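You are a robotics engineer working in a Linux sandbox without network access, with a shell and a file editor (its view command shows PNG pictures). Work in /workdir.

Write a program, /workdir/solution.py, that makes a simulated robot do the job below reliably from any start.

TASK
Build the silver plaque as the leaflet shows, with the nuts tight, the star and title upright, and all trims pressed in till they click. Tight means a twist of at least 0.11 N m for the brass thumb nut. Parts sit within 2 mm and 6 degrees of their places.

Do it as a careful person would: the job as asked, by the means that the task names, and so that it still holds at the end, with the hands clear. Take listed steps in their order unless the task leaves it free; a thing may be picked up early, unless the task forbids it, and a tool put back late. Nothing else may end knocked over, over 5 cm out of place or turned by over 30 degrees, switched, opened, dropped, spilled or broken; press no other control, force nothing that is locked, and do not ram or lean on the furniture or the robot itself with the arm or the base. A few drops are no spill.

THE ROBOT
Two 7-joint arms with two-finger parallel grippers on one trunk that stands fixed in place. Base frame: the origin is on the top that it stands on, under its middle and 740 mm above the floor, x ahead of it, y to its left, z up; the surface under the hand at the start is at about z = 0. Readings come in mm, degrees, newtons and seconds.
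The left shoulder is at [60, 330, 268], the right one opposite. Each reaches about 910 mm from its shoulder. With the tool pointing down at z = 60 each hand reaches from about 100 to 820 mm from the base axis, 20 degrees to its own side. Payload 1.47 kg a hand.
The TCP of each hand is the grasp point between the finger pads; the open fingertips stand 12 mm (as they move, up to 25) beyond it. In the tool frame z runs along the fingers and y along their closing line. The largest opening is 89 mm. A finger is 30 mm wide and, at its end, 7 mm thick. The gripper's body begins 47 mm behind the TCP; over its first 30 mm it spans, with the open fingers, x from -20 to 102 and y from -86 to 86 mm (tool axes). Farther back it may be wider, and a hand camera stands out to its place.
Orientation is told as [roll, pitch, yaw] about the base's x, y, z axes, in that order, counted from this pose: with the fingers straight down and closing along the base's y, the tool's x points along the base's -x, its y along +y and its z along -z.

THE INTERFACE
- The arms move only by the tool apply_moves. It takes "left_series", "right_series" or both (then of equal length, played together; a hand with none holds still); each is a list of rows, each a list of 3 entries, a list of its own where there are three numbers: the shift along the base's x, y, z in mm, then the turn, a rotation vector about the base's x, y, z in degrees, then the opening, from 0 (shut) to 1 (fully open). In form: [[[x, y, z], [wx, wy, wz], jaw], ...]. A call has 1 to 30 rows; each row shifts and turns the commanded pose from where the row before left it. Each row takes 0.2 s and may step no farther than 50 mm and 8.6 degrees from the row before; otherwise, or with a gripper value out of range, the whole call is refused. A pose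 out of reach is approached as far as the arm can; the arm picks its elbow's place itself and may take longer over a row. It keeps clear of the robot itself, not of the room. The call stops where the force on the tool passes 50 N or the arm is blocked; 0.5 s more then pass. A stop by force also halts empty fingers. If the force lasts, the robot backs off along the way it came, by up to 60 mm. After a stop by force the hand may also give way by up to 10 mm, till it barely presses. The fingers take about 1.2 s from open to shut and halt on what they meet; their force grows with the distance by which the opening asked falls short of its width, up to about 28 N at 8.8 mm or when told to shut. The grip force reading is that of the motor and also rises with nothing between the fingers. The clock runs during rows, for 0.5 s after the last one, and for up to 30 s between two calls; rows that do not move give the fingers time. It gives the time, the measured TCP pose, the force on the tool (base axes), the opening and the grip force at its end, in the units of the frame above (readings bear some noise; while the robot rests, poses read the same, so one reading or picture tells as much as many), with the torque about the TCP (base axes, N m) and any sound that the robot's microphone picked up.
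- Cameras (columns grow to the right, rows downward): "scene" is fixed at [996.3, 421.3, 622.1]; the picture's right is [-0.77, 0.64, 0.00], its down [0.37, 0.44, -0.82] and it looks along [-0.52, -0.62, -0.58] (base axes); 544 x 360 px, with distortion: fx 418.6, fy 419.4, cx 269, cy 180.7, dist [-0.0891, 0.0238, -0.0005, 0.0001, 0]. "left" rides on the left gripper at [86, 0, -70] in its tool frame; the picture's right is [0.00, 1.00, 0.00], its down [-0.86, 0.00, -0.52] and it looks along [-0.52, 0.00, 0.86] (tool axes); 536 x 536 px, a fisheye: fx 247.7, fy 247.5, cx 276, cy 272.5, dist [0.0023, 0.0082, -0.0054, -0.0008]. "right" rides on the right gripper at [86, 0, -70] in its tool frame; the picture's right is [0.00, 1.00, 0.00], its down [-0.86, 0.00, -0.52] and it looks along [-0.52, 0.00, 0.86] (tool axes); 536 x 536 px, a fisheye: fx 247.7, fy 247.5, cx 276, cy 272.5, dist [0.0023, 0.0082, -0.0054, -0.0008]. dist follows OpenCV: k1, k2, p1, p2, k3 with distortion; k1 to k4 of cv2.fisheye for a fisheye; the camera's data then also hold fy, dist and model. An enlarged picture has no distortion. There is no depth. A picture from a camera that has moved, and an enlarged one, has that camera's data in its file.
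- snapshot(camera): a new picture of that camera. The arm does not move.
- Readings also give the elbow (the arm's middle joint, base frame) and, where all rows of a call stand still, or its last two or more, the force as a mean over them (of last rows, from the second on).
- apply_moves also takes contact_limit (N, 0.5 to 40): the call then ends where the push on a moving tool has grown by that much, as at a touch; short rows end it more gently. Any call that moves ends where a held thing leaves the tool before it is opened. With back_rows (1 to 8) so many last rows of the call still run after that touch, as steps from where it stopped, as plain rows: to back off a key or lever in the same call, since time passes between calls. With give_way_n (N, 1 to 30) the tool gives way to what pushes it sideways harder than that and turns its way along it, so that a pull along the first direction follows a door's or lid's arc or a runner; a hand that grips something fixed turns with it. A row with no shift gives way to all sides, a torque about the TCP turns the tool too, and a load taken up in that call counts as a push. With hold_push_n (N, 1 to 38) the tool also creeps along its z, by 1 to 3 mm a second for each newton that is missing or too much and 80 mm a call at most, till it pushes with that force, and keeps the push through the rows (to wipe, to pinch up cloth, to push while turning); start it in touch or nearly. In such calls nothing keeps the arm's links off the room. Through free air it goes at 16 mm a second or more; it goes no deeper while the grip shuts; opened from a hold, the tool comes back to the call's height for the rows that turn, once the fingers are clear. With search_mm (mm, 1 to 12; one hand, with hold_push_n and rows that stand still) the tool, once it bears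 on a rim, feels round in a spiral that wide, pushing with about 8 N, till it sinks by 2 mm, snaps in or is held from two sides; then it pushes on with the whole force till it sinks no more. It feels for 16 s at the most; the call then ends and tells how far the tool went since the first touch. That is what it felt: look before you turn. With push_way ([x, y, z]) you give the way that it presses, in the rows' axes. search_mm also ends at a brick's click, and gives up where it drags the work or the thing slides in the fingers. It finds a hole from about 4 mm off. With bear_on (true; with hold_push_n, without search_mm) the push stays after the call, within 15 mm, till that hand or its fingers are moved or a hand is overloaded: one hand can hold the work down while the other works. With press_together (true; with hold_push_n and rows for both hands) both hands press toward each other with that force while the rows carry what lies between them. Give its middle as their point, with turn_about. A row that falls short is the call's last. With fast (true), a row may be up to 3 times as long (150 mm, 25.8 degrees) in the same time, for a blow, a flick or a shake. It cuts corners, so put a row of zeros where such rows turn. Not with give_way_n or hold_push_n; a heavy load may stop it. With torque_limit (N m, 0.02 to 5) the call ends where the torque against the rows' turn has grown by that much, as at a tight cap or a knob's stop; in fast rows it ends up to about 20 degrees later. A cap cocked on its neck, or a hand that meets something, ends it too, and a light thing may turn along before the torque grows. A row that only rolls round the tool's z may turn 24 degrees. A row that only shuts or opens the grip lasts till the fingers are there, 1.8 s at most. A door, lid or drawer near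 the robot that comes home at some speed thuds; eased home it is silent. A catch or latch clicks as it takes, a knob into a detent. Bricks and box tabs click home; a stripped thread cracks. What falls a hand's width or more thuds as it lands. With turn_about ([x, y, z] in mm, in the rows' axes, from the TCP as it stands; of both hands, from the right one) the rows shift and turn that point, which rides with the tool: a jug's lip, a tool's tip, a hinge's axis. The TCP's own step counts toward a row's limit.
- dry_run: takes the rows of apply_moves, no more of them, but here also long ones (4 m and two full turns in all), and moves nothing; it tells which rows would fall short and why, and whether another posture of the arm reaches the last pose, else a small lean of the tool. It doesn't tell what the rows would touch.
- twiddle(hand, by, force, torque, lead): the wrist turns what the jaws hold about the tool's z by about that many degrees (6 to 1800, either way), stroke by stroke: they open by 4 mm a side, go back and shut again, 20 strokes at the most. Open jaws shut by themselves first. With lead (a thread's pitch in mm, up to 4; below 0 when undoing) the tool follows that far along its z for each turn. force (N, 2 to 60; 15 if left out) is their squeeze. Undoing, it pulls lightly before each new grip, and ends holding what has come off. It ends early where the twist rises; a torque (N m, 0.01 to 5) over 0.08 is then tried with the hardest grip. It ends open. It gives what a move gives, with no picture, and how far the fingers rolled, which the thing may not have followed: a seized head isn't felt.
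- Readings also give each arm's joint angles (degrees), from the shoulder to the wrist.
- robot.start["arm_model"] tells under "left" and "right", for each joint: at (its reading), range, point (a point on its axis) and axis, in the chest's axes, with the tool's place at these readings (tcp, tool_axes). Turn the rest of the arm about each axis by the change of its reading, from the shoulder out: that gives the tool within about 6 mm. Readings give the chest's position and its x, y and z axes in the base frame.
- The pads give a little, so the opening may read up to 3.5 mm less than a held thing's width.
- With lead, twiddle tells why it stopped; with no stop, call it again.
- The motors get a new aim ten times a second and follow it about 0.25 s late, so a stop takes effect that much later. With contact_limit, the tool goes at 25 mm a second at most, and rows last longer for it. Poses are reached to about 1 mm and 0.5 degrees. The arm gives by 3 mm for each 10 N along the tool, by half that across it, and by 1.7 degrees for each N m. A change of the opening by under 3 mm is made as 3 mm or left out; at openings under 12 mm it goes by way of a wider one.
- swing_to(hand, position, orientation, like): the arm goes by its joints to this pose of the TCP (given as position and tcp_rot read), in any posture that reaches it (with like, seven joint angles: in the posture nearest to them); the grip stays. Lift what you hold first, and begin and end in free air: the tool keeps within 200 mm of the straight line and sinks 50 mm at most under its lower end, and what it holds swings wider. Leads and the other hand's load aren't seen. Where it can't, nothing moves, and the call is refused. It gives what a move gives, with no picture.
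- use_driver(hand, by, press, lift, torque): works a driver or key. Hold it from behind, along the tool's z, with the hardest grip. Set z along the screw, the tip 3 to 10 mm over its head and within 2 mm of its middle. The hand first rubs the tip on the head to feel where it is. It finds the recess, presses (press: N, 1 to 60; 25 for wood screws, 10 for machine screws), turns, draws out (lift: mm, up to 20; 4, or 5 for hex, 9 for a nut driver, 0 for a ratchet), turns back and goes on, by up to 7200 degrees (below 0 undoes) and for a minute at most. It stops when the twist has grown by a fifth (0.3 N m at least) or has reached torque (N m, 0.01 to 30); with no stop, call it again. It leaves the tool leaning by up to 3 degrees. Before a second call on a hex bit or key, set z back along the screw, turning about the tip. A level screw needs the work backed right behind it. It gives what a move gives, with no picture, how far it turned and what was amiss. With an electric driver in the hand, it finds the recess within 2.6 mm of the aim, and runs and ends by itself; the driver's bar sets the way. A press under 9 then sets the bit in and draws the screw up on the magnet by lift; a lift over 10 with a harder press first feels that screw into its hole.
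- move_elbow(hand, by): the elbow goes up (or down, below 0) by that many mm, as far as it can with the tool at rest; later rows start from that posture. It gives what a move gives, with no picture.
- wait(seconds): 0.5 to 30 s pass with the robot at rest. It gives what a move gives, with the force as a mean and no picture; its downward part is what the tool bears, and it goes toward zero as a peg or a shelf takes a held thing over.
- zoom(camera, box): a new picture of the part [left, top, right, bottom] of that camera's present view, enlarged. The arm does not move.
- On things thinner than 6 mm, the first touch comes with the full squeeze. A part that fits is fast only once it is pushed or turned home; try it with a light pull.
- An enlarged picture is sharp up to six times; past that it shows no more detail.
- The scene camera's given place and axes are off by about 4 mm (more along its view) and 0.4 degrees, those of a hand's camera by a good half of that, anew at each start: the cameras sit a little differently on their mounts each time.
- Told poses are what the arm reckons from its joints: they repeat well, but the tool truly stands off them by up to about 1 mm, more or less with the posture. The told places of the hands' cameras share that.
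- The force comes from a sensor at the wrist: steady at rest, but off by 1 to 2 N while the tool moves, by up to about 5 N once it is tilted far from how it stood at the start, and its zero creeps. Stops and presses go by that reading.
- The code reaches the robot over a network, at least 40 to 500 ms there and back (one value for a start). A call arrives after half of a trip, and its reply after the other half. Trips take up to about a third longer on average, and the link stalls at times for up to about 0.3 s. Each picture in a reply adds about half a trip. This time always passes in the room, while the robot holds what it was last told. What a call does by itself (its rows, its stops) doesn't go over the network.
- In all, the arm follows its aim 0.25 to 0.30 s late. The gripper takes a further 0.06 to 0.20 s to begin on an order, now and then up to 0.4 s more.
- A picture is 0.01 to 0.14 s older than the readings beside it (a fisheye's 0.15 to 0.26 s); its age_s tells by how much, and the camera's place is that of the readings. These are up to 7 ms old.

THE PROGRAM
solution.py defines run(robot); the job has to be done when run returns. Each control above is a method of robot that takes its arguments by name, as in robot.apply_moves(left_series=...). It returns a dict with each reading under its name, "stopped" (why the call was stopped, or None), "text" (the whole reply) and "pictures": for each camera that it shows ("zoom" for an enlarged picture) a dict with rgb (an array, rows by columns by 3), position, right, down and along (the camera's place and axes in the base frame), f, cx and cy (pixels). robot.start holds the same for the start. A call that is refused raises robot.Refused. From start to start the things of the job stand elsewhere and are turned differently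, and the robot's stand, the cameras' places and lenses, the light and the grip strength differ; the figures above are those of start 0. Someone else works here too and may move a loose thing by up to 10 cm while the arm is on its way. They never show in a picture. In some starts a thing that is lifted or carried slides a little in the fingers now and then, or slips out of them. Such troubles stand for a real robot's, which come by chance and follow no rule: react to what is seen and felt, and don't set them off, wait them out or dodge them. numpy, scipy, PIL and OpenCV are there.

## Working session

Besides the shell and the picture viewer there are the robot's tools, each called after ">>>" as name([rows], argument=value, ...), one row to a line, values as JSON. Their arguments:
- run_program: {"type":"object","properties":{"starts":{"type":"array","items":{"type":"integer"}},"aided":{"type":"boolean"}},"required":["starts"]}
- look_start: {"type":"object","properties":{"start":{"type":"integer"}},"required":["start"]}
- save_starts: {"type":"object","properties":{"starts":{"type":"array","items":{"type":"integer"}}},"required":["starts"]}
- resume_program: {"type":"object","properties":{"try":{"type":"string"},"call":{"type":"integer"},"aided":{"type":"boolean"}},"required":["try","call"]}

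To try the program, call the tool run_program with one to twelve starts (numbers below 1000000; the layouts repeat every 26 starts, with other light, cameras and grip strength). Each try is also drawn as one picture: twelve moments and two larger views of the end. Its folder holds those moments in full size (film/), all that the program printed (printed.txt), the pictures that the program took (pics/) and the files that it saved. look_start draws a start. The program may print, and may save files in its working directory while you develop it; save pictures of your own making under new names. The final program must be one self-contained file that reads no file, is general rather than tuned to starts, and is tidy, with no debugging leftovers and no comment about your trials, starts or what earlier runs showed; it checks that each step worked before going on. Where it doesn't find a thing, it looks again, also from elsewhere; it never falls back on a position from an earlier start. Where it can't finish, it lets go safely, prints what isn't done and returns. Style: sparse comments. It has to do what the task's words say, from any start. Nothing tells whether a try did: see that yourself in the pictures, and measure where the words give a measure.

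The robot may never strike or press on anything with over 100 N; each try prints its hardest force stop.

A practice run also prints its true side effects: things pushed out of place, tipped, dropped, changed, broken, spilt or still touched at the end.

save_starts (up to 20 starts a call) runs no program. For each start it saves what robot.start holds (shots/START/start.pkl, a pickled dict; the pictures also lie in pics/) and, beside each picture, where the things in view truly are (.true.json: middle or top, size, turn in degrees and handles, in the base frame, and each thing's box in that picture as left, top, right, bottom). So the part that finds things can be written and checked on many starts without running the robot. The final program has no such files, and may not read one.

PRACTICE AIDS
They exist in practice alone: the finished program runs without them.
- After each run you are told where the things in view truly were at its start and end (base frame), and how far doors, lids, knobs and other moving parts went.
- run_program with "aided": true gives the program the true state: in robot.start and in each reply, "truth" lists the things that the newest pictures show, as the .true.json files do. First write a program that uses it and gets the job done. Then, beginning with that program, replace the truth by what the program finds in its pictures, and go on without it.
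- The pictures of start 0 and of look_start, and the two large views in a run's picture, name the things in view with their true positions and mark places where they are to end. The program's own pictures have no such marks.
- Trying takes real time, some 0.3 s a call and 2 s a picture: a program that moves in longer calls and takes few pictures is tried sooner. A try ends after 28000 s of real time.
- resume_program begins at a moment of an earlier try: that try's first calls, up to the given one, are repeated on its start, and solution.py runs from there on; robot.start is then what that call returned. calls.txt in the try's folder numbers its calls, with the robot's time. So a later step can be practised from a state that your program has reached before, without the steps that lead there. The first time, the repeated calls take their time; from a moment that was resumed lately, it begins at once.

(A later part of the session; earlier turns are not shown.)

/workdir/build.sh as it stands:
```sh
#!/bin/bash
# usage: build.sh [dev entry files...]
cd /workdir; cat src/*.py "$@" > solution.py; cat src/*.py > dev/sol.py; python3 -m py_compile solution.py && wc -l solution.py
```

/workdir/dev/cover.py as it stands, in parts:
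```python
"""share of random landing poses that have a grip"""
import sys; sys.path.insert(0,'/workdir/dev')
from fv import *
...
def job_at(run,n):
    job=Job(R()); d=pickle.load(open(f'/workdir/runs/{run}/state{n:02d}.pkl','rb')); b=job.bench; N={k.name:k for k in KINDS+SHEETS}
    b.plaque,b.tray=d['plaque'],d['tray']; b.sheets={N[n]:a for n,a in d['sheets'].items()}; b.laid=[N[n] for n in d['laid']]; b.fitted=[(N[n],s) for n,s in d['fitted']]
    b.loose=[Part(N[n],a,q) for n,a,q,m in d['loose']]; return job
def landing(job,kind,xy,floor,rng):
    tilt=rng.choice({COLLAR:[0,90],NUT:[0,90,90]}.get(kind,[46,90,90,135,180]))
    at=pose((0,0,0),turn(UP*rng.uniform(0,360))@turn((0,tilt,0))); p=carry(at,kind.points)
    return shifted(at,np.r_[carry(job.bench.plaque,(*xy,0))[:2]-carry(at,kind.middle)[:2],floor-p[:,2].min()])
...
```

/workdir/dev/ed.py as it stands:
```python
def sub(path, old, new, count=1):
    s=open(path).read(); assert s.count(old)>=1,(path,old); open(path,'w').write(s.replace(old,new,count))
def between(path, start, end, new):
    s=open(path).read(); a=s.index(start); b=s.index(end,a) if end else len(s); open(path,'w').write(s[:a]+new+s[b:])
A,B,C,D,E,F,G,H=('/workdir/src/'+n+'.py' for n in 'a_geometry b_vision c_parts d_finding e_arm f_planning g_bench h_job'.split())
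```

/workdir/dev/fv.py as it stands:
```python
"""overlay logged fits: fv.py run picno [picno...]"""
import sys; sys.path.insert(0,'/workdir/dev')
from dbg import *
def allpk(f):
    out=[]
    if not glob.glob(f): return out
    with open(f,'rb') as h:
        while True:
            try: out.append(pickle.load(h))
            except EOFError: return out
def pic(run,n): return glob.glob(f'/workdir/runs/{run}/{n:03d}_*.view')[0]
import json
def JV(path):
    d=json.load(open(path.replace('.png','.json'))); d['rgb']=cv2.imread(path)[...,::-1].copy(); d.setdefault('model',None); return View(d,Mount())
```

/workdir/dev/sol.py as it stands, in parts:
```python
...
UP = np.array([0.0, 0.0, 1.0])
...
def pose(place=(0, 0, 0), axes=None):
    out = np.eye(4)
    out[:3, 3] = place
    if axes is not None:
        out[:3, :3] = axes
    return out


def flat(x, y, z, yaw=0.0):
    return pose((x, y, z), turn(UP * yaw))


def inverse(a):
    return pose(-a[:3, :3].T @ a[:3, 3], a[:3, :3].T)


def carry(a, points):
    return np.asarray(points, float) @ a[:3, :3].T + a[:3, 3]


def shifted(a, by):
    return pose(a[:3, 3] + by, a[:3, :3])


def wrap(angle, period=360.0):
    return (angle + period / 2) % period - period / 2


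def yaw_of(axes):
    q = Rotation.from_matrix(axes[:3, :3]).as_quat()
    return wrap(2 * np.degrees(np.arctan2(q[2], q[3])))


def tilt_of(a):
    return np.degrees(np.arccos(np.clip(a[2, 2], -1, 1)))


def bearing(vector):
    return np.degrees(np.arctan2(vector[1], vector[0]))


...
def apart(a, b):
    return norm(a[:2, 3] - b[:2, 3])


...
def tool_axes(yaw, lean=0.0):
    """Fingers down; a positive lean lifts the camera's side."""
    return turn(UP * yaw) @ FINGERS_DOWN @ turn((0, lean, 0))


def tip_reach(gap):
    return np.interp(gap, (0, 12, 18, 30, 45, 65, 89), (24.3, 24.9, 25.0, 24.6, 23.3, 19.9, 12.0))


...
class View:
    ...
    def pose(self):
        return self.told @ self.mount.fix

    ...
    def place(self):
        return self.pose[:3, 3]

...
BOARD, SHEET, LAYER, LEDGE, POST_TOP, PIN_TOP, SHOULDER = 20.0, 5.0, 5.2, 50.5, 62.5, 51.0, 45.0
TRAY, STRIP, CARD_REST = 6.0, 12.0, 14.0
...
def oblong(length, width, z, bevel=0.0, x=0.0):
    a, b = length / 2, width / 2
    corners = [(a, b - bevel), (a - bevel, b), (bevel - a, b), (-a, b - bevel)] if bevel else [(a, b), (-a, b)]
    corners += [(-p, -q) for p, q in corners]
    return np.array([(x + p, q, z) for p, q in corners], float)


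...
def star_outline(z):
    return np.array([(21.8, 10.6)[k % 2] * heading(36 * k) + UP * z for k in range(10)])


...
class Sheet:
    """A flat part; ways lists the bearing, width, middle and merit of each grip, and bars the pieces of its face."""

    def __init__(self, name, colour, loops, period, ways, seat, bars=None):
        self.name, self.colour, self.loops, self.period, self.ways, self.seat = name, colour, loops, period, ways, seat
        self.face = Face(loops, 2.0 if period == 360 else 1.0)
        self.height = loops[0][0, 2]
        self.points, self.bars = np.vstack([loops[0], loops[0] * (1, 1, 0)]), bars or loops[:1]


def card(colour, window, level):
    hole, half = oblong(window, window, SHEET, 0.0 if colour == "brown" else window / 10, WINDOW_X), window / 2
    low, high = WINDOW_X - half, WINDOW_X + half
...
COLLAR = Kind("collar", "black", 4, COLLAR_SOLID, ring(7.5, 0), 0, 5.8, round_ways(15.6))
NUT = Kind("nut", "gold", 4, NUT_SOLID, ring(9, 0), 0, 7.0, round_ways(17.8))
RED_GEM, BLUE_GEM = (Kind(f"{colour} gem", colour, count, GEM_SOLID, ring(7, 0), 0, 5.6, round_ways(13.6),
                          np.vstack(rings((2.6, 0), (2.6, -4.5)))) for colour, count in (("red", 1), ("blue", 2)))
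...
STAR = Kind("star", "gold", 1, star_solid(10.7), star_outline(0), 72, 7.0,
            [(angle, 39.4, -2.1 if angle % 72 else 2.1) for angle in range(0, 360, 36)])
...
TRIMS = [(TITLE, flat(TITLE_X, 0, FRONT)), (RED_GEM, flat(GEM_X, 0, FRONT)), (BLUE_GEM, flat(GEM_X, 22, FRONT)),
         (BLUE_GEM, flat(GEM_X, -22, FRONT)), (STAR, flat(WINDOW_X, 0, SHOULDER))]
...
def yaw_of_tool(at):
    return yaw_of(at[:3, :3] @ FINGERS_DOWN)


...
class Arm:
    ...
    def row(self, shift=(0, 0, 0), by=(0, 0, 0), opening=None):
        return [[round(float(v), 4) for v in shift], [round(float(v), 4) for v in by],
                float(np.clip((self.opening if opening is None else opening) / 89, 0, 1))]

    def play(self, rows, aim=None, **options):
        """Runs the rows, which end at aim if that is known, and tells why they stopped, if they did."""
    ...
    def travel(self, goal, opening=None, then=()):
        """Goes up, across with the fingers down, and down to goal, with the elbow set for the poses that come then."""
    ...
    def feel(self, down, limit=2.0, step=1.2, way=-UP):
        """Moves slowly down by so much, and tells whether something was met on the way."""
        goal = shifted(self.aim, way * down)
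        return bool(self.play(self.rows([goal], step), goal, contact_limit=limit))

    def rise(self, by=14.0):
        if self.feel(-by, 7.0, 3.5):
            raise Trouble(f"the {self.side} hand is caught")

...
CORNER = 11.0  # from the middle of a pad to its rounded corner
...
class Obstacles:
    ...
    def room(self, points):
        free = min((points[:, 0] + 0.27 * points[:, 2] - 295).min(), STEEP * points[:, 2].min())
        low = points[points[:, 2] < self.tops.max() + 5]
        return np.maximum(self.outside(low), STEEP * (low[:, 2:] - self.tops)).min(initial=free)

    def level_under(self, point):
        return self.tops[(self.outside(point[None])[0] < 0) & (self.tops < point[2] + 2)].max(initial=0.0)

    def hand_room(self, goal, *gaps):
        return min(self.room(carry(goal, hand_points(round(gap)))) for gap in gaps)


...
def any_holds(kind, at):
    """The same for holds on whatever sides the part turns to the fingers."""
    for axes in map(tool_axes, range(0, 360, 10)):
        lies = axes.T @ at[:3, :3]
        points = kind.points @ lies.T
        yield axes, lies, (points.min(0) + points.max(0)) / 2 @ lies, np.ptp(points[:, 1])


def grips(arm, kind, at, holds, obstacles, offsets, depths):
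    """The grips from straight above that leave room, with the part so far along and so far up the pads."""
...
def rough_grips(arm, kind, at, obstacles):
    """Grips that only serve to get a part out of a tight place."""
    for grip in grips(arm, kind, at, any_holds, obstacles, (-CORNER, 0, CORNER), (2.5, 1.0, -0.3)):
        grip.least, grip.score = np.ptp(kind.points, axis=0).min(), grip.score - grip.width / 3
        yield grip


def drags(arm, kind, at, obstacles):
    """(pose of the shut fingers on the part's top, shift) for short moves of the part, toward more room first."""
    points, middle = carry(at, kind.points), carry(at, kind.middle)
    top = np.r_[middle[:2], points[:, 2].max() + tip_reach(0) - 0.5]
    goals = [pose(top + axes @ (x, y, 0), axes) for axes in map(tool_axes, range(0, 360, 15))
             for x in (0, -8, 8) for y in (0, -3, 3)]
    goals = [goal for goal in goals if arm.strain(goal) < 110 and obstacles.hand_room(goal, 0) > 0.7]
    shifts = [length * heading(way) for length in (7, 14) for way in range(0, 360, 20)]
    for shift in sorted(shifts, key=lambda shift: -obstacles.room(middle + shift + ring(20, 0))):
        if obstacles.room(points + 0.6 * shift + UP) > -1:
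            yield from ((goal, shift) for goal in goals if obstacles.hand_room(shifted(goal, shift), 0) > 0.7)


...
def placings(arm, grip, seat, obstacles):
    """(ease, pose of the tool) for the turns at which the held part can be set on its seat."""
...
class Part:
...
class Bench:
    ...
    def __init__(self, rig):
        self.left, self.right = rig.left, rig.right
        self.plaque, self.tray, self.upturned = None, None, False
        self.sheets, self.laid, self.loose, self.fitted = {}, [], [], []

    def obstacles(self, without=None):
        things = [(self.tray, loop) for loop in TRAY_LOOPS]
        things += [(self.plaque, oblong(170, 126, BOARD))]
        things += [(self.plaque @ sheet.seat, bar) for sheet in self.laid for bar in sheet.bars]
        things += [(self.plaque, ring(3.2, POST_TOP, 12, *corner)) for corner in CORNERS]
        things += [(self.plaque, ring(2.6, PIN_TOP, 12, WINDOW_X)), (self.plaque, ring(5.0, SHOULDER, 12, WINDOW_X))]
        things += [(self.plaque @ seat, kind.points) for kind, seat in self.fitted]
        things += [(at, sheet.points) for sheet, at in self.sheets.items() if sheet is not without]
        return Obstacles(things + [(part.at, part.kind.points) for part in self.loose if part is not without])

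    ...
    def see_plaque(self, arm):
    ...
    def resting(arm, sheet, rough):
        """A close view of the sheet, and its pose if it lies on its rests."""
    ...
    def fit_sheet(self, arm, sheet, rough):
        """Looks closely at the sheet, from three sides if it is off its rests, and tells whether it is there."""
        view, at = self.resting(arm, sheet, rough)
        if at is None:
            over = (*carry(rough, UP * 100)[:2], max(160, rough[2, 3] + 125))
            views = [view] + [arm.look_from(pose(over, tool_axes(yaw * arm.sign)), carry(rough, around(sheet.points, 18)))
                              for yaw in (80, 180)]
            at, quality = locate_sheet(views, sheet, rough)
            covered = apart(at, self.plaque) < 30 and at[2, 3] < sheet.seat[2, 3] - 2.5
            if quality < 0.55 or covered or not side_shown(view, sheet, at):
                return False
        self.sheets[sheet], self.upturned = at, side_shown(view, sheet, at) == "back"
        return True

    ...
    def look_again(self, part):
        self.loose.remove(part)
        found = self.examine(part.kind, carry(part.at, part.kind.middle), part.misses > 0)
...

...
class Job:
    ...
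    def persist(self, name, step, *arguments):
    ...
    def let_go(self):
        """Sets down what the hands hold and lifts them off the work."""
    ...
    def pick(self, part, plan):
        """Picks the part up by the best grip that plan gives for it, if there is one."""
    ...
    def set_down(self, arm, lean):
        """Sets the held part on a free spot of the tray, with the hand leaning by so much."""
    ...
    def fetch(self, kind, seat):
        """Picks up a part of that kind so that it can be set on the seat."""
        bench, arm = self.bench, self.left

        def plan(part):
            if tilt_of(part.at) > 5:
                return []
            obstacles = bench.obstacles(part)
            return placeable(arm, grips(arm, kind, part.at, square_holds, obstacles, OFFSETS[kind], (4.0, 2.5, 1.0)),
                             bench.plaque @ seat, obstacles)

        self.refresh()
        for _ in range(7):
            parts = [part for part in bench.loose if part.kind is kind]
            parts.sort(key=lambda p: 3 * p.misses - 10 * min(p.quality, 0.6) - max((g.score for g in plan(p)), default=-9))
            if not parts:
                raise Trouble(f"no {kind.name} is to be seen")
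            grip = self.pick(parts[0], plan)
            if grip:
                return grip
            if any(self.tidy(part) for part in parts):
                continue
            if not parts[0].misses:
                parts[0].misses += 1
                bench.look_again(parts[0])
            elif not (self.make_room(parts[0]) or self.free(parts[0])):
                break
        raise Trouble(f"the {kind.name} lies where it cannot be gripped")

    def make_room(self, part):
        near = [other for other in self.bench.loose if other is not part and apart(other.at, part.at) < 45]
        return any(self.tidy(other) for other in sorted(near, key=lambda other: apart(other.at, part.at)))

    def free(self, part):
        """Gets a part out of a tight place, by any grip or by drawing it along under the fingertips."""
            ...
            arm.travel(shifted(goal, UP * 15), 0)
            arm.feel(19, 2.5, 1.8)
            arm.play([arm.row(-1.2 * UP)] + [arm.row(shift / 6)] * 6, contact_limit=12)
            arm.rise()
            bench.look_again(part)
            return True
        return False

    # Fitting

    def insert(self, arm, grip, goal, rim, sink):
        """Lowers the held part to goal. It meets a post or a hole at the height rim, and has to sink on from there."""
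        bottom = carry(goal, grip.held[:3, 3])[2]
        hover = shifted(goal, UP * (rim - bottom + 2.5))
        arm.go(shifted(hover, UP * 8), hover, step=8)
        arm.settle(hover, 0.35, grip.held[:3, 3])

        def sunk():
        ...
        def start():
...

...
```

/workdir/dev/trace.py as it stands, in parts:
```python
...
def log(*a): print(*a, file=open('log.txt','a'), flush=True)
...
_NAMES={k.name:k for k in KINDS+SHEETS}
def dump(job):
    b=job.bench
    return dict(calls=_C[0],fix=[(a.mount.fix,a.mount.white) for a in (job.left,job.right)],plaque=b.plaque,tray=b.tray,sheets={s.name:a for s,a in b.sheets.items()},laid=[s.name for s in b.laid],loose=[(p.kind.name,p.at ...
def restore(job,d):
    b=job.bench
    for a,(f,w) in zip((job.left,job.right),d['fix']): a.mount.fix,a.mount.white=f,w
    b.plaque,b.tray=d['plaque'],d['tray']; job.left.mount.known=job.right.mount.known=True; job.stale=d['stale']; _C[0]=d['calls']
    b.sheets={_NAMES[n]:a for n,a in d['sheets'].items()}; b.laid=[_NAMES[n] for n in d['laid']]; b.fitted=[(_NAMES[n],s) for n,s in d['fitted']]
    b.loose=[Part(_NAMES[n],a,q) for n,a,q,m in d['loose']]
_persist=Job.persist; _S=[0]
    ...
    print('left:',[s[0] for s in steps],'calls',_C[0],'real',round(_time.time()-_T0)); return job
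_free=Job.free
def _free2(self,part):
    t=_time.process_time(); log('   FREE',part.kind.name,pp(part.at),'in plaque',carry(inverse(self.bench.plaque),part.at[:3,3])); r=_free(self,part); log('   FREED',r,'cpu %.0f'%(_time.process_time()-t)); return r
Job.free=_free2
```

View /workdir/v/a.png

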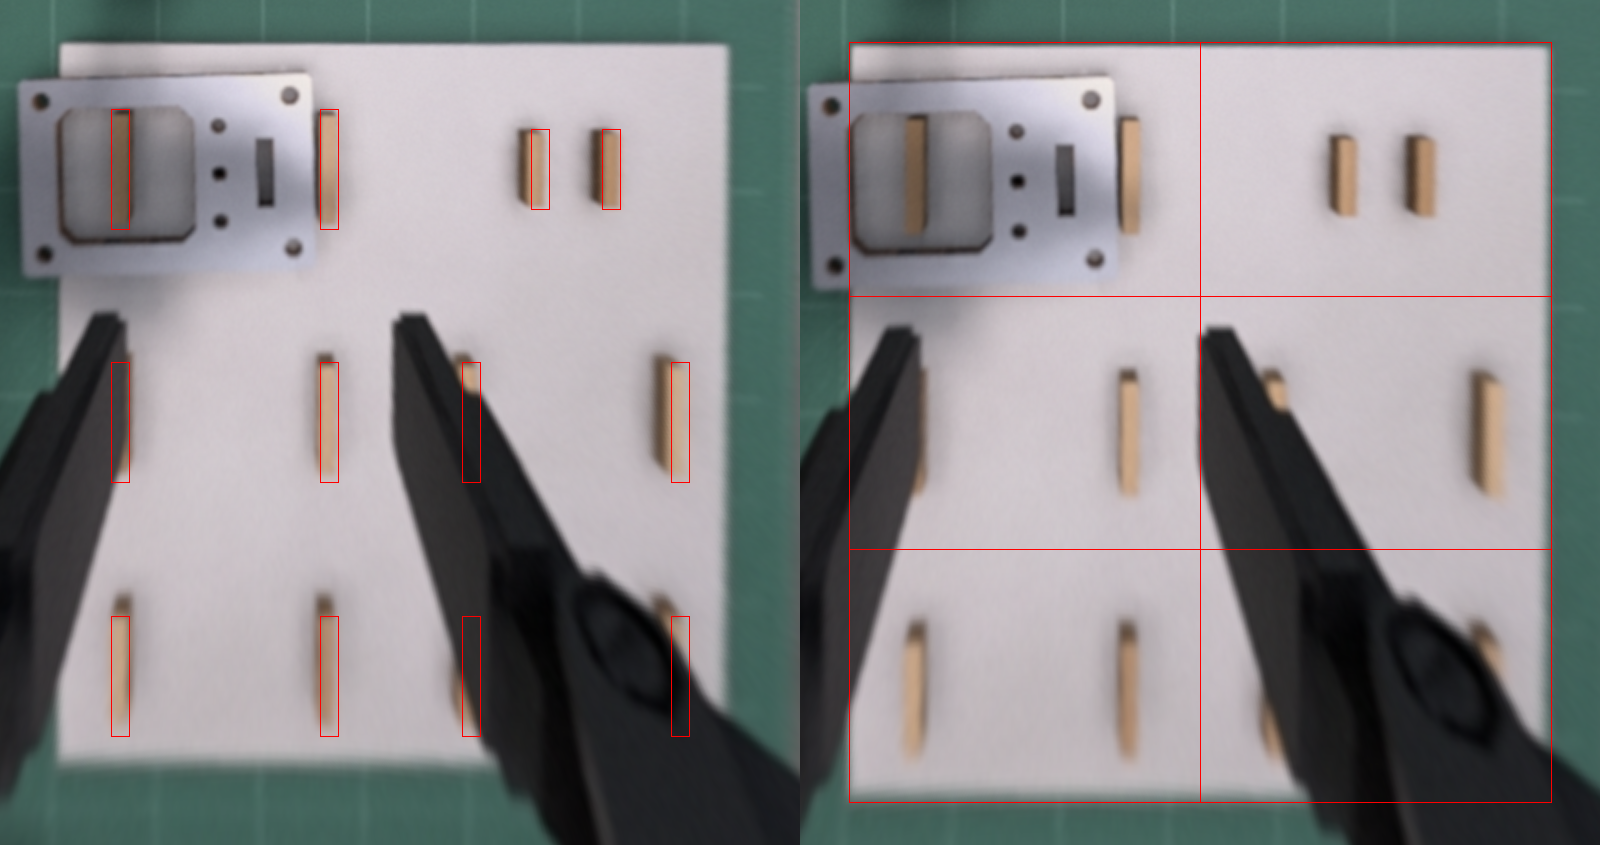

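```bash
cd /workdir && cat > /tmp/t5.py <<'EOF'
import sys; sys.path.insert(0,'/workdir/dev')
from cover import *
for run,n in (('038_start103',22),('038_start106',22),('038_start110',22)):
    job=job_at(run,n); b=job.bench; b.loose=[]; ob=b.obstacles(); seen=[]
    for k,name,rough,at,q in allpk(f'/workdir/runs/{run}/locs.pkl'):
        if name=='star' and at is not None and at[2,3]>30 and all(apart(at,s)>1 for s in seen):
            seen.append(at); g=sorted(rough_grips(job.left,STAR,at,ob),key=lambda g:-g.score)
            print(run,k,round(tilt_of(at)),len(g),g and (g[0].goal[:3,3],round(yaw_of_tool(g[0].goal)),round(g[0].width,1),round(g[0].score,1)))
rng=np.random.default_rng(0)
for run in ('033_start8',):
  job=job_at(run,21); ob=job.bench.obstacles()
  for zone,draw,floor in (('gap',lambda:(rng.uniform(-85,85),rng.uniform(-82,-70)),0),('ledge',lambda:(rng.uniform(-80,80),rng.uniform(-62,-52)),20),('card',lambda:(rng.uniform(-66,66),rng.uniform(-44,44)),45.8),('window',lambda:(19+rng.uniform(-16,16),rng.uniform(-16,16)),24)):
    n=a=0; t=time.time()
    while n<24:
        kind=[COLLAR,NUT,BLUE_GEM][n%3]; at=landing(job,kind,draw(),floor,rng)
        if ob.room(carry(at,kind.points)+UP*0.1)<0 or abs(ob.level_under(carry(at,kind.middle))-floor)>1: continue
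        n+=1; a+=any(True for _ in rough_grips(job.left,kind,at,ob))
    print(run,zone,n,a,round(time.time()-t))
EOF
python3 /tmp/t5.py | grep -v " 0 \[\]"; cat > /tmp/e4.py <<'EOF'
import sys; sys.path.insert(0,'/workdir/dev')
from ed import *
sub(F,'''    """The same for holds on whatever sides the part turns to the fingers."""
''','''    """The same for holds on whatever sides the part turns to the fingers, at the top of its widest place."""
''')
sub(F,'''        yield axes, lies, (points.min(0) + points.max(0)) / 2 @ lies, np.ptp(points[:, 1])
''','''        sides = [points[abs(points[:, 1] - end) < 0.5] for end in (points[:, 1].min(), points[:, 1].max())]
        middle = np.mean([side.mean(0) for side in sides], 0)
        yield axes, lies, np.r_[middle[:2], max(side[:, 2].min() for side in sides)] @ lies, np.ptp(points[:, 1])
''')
sub(F,"(-CORNER, 0, CORNER), (2.5, 1.0, -0.3)):","(-CORNER, 0, CORNER), (7.0, 5.0, 3.5, 2.2)):")
sub(F,"grip.score - grip.width / 3","grip.score - grip.width / 2")
# card tray
sub(C,'''    """A flat part; ways lists the bearing, width, middle and merit of each grip, and bars the pieces of its face."""
''','''    """A flat part.

    ways lists the bearing, width, middle and merit of each grip; bars are the pieces of its face;
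    stand is its field of the card tray, with the two rests that it lies on.
    """
''')
sub(C,'''bars or loops[:1]
''','''bars or loops[:1]
        length, width = np.ptp(loops[0][:, :2], axis=0)
        self.stand = [oblong(158, 114, TRAY)] + [oblong(8, 0.4 * width + 17, CARD_REST, x=side * (0.37 * length - 3))
                                                 for side in (-1, 1)]
''')
sub(G,"self.sheets, self.laid, self.loose, self.fitted = {}, [], [], []","self.sheets, self.stands, self.laid, self.loose, self.fitted = {}, {}, [], [], []")
sub(G,'''        things += [(self.plaque, oblong(170, 126, BOARD))]
''','''        things += [(at, piece) for sheet, at in self.stands.items() for piece in sheet.stand]
        things += [(self.plaque, oblong(170, 126, BOARD))]
''')
sub(G,'''        view, at = self.resting(arm, sheet, rough)
        if at is None:
''','''        view, at = self.resting(arm, sheet, rough)
        if at is not None:
            self.stands.setdefault(sheet, flat(*at[:2, 3], 0, wrap(yaw_of(at), 90)))
        else:
''')
# order of freeing moves
sub(H,'''            elif not (self.make_room(parts[0]) or self.free(parts[0])):
                break
''','''            elif not any(way(part) for way in (self.lift_out, self.make_room, self.draw_out) for part in parts):
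                break
''')
between(H,'''    def make_room(self, part):''','''    # Fitting
''','''    def lift_out(self, part):
        """Gets a part out of a tight place by any grip."""
        grip = self.pick(part, lambda part: rough_grips(self.left, part.kind, part.at, self.bench.obstacles(part)))
        if grip:
            self.set_down(self.left, 0)
        return bool(grip)

    def make_room(self, part):
        near = [other for other in self.bench.loose if other is not part and apart(other.at, part.at) < 45]
        part.misses += 1
        return part.misses < 5 and any(map(self.tidy, sorted(near, key=lambda other: apart(other.at, part.at))))

    def draw_out(self, part):
        """Draws a part along under the fingertips, toward more room."""
        arm = self.left
        for goal, shift in drags(arm, part.kind, part.at, self.bench.obstacles(part)):
            arm.travel(shifted(goal, UP * 15), 0)
            arm.feel(19, 2.5, 1.8)
            arm.play([arm.row(-1.2 * UP)] + [arm.row(shift / 6)] * 6, contact_limit=12)
            arm.rise()
            self.bench.look_again(part)
            return True
        return False

''')
sub(F,'''    points, middle = carry(at, kind.points), carry(at, kind.middle)
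    top = np.r_[middle[:2], points[:, 2].max() + tip_reach(0) - 0.5]
''','''    points, middle = carry(at, kind.points), carry(at, kind.middle)
    top = points[points[:, 2] > points[:, 2].max() - 1].mean(0) + UP * tip_reach(0)
''')
sub('/workdir/dev/trace.py','''_free=Job.free
def _free2(self,part):
    t=_time.process_time(); log('   FREE',''','''def _traced(name):
  _free=getattr(Job,name); setattr(Job,name,lambda self,part:_free2(self,part,_free,name))
for _n in ('lift_out','make_room','draw_out'): _traced(_n)
def _free2(self,part,_free,name):
    t=_time.process_time(); log('   FREE',name,''')
sub('/workdir/dev/trace.py','Job.free=_free2\n','')
sub('/workdir/dev/trace.py',"stale=job.stale)","stale=job.stale,stands={s.name:a for s,a in b.stands.items()})")
sub('/workdir/dev/trace.py',"    b.loose=[Part(_NAMES","    b.stands={_NAMES[n]:a for n,a in d.get('stands',{}).items()}\n    b.loose=[Part(_NAMES")
EOF
python3 /tmp/e4.py; ./build.sh; echo after; python3 /tmp/t5.py
```

```text
038_start103 506 46 2 (array([436.22,  55.15,  67.9 ]), 50, np.float64(41.9), np.float64(-14.3))
038_start103 508 48 6 (array([435.36,  55.87,  68.72]), 50, np.float64(42.3), np.float64(-12.6))
038_start103 516 0 90 (array([429.3 , 116.54,  97.39]), 90, np.float64(39.5), np.float64(-7.2))
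038_start103 558 49 90 (array([435.6 , 115.73, 104.5 ]), 50, np.float64(34.0), np.float64(-5.4))
038_start103 588 64 8 (array([437.85,  54.9 ,  69.56]), 40, np.float64(40.7), np.float64(-13.3))
033_start8 gap 24 21 27
033_start8 ledge 24 24 15
033_start8 card 24 23 4
033_start8 window 24 1 69
2177 solution.py
after
038_start103 506 46 0 []
038_start103 508 48 4 (array([437.13,  49.26,  68.53]), 70, np.float64(40.8), np.float64(-16.2))
038_start103 513 44 2 (array([436.12,  48.8 ,  70.95]), 80, np.float64(41.8), np.float64(-17.0))
038_start103 516 0 90 (array([429.29, 116.53,  98.24]), 90, np.float64(39.5), np.float64(-10.1))
038_start103 531 46 0 []
038_start103 558 49 90 (array([435.65, 115.73,  88.68]), 50, np.float64(34.0), np.float64(-7.5))
038_start103 576 47 0 []
038_start103 581 48 0 []
038_start103 588 64 18 (array([438.04,  64.04,  70.58]), 150, np.float64(37.2), np.float64(-12.7))
038_start106 391 131 0 []
038_start106 398 49 0 []
038_start106 403 142 0 []
038_start106 567 141 0 []
038_start110 540 47 0 []
033_start8 gap 24 21 37
033_start8 ledge 24 24 20
033_start8 card 24 24 4
033_start8 window 24 1 94
```

```bash
cd /workdir && cat > /tmp/t6.py <<'EOF'
import sys; sys.path.insert(0,'/workdir/dev')
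from cover import *
for run,n,kk in (('038_start110',22,540),('038_start106',22,391),('038_start103',22,531),('038_start103',22,576)):
    job=job_at(run,n); b=job.bench; b.loose=[]; ob=b.obstacles()
    at=[a for k,name,r,a,q in allpk(f'/workdir/runs/{run}/locs.pkl') if k==kk][0]
    P=carry(inverse(b.plaque)@at,np.vstack([star_outline(0)[::2],star_outline(10.7)[::2]])); print(run,'tips',np.round(P).astype(int).tolist())
    out=[]
    for axes,lies,point,width in any_holds(STAR,at):
        z=carry(at,point)[2]
        if z>44:
            r=max(ob.hand_room(pose(carry(at,point)-axes@np.array([o,0,tip_reach(width)-2.2]),axes),width+5,width) for o in (-11,0,11))
            out.append((round(yaw_of_tool(pose(axes=axes))),round(z,1),round(width),round(r,1)))
    print([tuple(map(float,o)) for o in out if o[0]>=0])
EOF
python3 /tmp/t6.py
```

```text
038_start110 tips [[24, -40, 53], [44, -29, 42], [36, -13, 24], [11, -13, 24], [3, -30, 42], [24, -32, 60], [44, -21, 49], [36, -5, 31], [10, -5, 31], [3, -22, 49]]
[(90.0, 49.1, 42.0, -0.2)]
038_start106 tips [[25, -5, 32], [46, -15, 43], [38, -31, 62], [12, -31, 62], [4, -15, 43], [25, -14, 25], [46, -24, 36], [38, -39, 55], [12, -39, 55], [4, -23, 36]]
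[]
038_start103 tips [[7, -15, 25], [30, -17, 37], [32, 2, 54], [11, 16, 53], [-5, 5, 35], [3, -21, 33], [26, -24, 44], [28, -5, 61], [7, 9, 60], [-9, -1, 43]]
[(0.0, 44.0, 37.0, -0.8), (10.0, 44.0, 40.0, -1.6), (20.0, 44.0, 42.0, -2.5), (30.0, 44.0, 42.0, -3.5), (40.0, 44.0, 41.0, -1.8)]
038_start103 tips [[3, -13, 24], [22, -26, 37], [31, -9, 54], [19, 13, 52], [1, 10, 33], [-4, -17, 31], [14, -29, 44], [24, -13, 61], [12, 10, 59], [-6, 7, 41]]
[(0.0, 44.1, 42.0, -6.6), (10.0, 44.1, 42.0, -6.5), (160.0, 44.1, 40.0, -6.4), (170.0, 44.1, 41.0, -5.6)]
```

```bash
cd /workdir && cat > /tmp/e5.py <<'EOF'
import sys; sys.path.insert(0,'/workdir/dev')
from ed import *
between(F,'''def any_holds(kind, at):''','''def grips(arm''','''def any_holds(kind, at):
    """The same for holds on whatever sides the part, or the top of a large one, turns to the fingers."""
    heights = carry(at, kind.points)[:, 2]
    for yaw, cut in itertools.product(range(0, 360, 10), (50, 11) if np.ptp(heights) > 22 else (50,)):
        lies = tool_axes(yaw).T @ at[:3, :3]
        points = kind.points[heights > heights.max() - cut] @ lies.T
        sides = [points[abs(points[:, 1] - end) < 0.5] for end in (points[:, 1].min(), points[:, 1].max())]
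        middle, tops = np.mean([side.mean(0) for side in sides], 0), [side[:, 2].min() for side in sides]
        if cut == 50 or np.ptp(tops) < 4:
            yield tool_axes(yaw), lies, np.r_[middle[:2], max(tops)] @ lies, np.ptp(points[:, 1])


''')
EOF
python3 /tmp/e5.py; ./build.sh; sed -i 's/^for run in (.033_start8.,):/for run in ():/' /tmp/t5.py; python3 /tmp/t5.py
cat > dev/drop4.py <<'EOF'


# ---- dev only: lets small parts go over the plaque ----
def run(robot):
    job=Job(robot); L=job.left; b=job.bench
    rng=np.random.default_rng(5+int(abs(robot.start['pictures']['scene']['position'][0])*10))
    try:
        steps=job.steps()
        for s in steps[:14]:
            if not job.persist(*s): print('FAILED',s[0]); return
        def cycle(kind,seat,drop):
            grip=job.fetch(kind,seat)
            if not drop: job.set_down(L,0); return
            b.see_plaque(L)
            goal=max(placings(L,grip,b.plaque@seat,b.obstacles()),key=lambda o:o[0])[1]
            to=carry(b.plaque,(19+rng.uniform(-12,12),rng.uniform(-12,12),rng.uniform(70,95)))
            L.travel(shifted(goal,to-carry(goal,grip.held[:3,3])))
            L.load=None; L.grip(grip.width+5); L.play([L.row()]*3); log('   DROP',kind.name,'at',L.at[:3,3],'in plaque',carry(inverse(b.plaque),L.at[:3,3]))
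            job.let_go()
        dead=set()
        for kind,seat in (TRIMS[4],TRIMS[4],TRIMS[4],TRIMS[1],TRIMS[0],TRIMS[0]):
            if kind in dead: continue
            ok=job.persist(kind.name,cycle,kind,seat,True) and job.persist(kind.name,cycle,kind,seat,False)
            print(kind.name,'recovered' if ok else 'FAILED')
            if not ok: dead.add(kind)
    except Exception: log(_tb.format_exc()); raise
    finally: log(f'==== end after call {_C[0]} real {_time.time()-_T0:.0f}')
EOF
./build.sh dev/trace.py dev/drop4.py
```

```text
2179 solution.py
038_start103 506 46 87 (array([443.65,  52.42,  70.42]), 150, np.float64(18.0), np.float64(0.6))
038_start103 508 48 91 (array([443.78,  53.24,  71.22]), 160, np.float64(17.6), np.float64(0.8))
038_start103 513 44 75 (array([433.76,  54.14,  70.64]), 30, np.float64(17.0), np.float64(0.2))
038_start103 516 0 90 (array([429.29, 116.53,  98.24]), 90, np.float64(39.5), np.float64(-10.1))
038_start103 531 46 73 (array([437.79,  56.04,  68.26]), 150, np.float64(19.0), np.float64(0.1))
038_start103 558 49 180 (array([438.58, 114.55, 109.09]), 160, np.float64(11.7), np.float64(3.8))
038_start103 576 47 56 (array([433.4 ,  63.48,  70.  ]), 110, np.float64(18.3), np.float64(-0.0))
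038_start103 581 48 81 (array([435.08,  63.9 ,  69.35]), 100, np.float64(17.4), np.float64(0.1))
038_start103 588 64 18 (array([438.04,  64.04,  70.58]), 150, np.float64(37.2), np.float64(-12.7))
038_start106 391 131 38 (array([378.66,  -6.56,  72.26]), 170, np.float64(18.5), np.float64(-2.5))
038_start106 398 49 18 (array([375.78,  -6.25,  71.87]), -180, np.float64(20.3), np.float64(-3.4))
038_start106 403 142 1 (array([378.62, -19.56,  73.76]), 90, np.float64(25.5), np.float64(-6.0))
038_start106 567 141 9 (array([369.22,  -9.7 ,  70.96]), 170, np.float64(19.1), np.float64(-6.9))
038_start110 540 47 63 (array([387.72, -20.88,  71.92]), 170, np.float64(17.6), np.float64(-2.0))
2293 solution.py
```

```bash
cd /workdir && cat > /tmp/e6.py <<'EOF'
import sys; sys.path.insert(0,'/workdir/dev')
from ed import *
between(F,'''def any_holds(kind, at):''','''def grips(arm''','''def any_holds(kind, at):
    """The same for holds on whatever sides the part turns to the fingers, at the top of its widest place."""
    for axes in map(tool_axes, range(0, 360, 10)):
        lies = axes.T @ at[:3, :3]
        points = kind.points @ lies.T
        sides = [points[abs(points[:, 1] - end) < 0.5] for end in (points[:, 1].min(), points[:, 1].max())]
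        top = max(side[:, 2].min() for side in sides)
        middle = np.mean([side[side[:, 2] < top + 7].mean(0) for side in sides], 0)
        yield axes, lies, np.r_[middle[:2], top] @ lies, np.ptp(points[:, 1])
    # A leaning star can be pinched across its top; it swings upright as it is lifted.
    slope = np.radians(min(tilt_of(at), 180 - tilt_of(at)))
    for side in (-90, 90) * int(kind is STAR and slope > 0.6):
        axes = tool_axes(bearing(at[:3, 2]) + side)
        lies = axes.T @ at[:3, :3]
        top, bottom = (carry(pose(axes=lies), kind.points)[pick(kind.points @ lies[2])] for pick in (np.argmin, np.argmax))
        over, under = 14 / np.tan(slope), kind.height * np.sin(slope)
        yield axes, lies, (top + (0, np.sign(bottom[1] - top[1]) * (over - under) / 2, 8)) @ lies, over + under


''')
EOF
python3 /tmp/e6.py; ./build.sh; python3 /tmp/t5.py;  ./build.sh dev/trace.py dev/drop4.py
```

```text
2186 solution.py
038_start103 506 46 8 (array([441.58,  54.98,  72.09]), 168, np.float64(21.3), np.float64(-1.1))
038_start103 508 48 10 (array([442.54,  55.33,  73.59]), 163, np.float64(20.7), np.float64(-0.8))
038_start103 513 44 8 (array([436.82,  56.22,  71.86]), 173, np.float64(22.1), np.float64(-1.5))
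038_start103 516 0 90 (array([429.29, 116.53,  98.24]), 90, np.float64(39.5), np.float64(-10.1))
038_start103 531 46 6 (array([428.67,  62.62,  71.13]), 152, np.float64(21.3), np.float64(-1.4))
038_start103 558 49 96 (array([440.81, 111.23, 111.1 ]), 50, np.float64(20.2), np.float64(-0.6))
038_start103 576 47 2 (array([438.04,  60.14,  71.09]), 121, np.float64(20.8), np.float64(-1.7))
038_start103 581 48 3 (array([437.12,  61.18,  71.24]), 95, np.float64(20.6), np.float64(-0.7))
038_start103 588 64 23 (array([440.95,  61.17,  78.16]), 105, np.float64(16.4), np.float64(-0.2))
038_start106 391 131 6 (array([389.8 ,  -9.33,  71.68]), 173, np.float64(20.2), np.float64(-0.5))
038_start106 398 49 6 (array([389.64,  -9.37,  71.29]), 172, np.float64(20.1), np.float64(-1.7))
038_start106 403 142 2 (array([376.58, -12.15,  71.58]), 177, np.float64(24.3), np.float64(-8.3))
038_start106 567 141 2 (array([377.89, -12.8 ,  71.84]), 175, np.float64(24.0), np.float64(-8.8))
038_start110 540 47 5 (array([390.75, -23.03,  71.98]), 178, np.float64(21.0), np.float64(-2.6))
2300 solution.py
```

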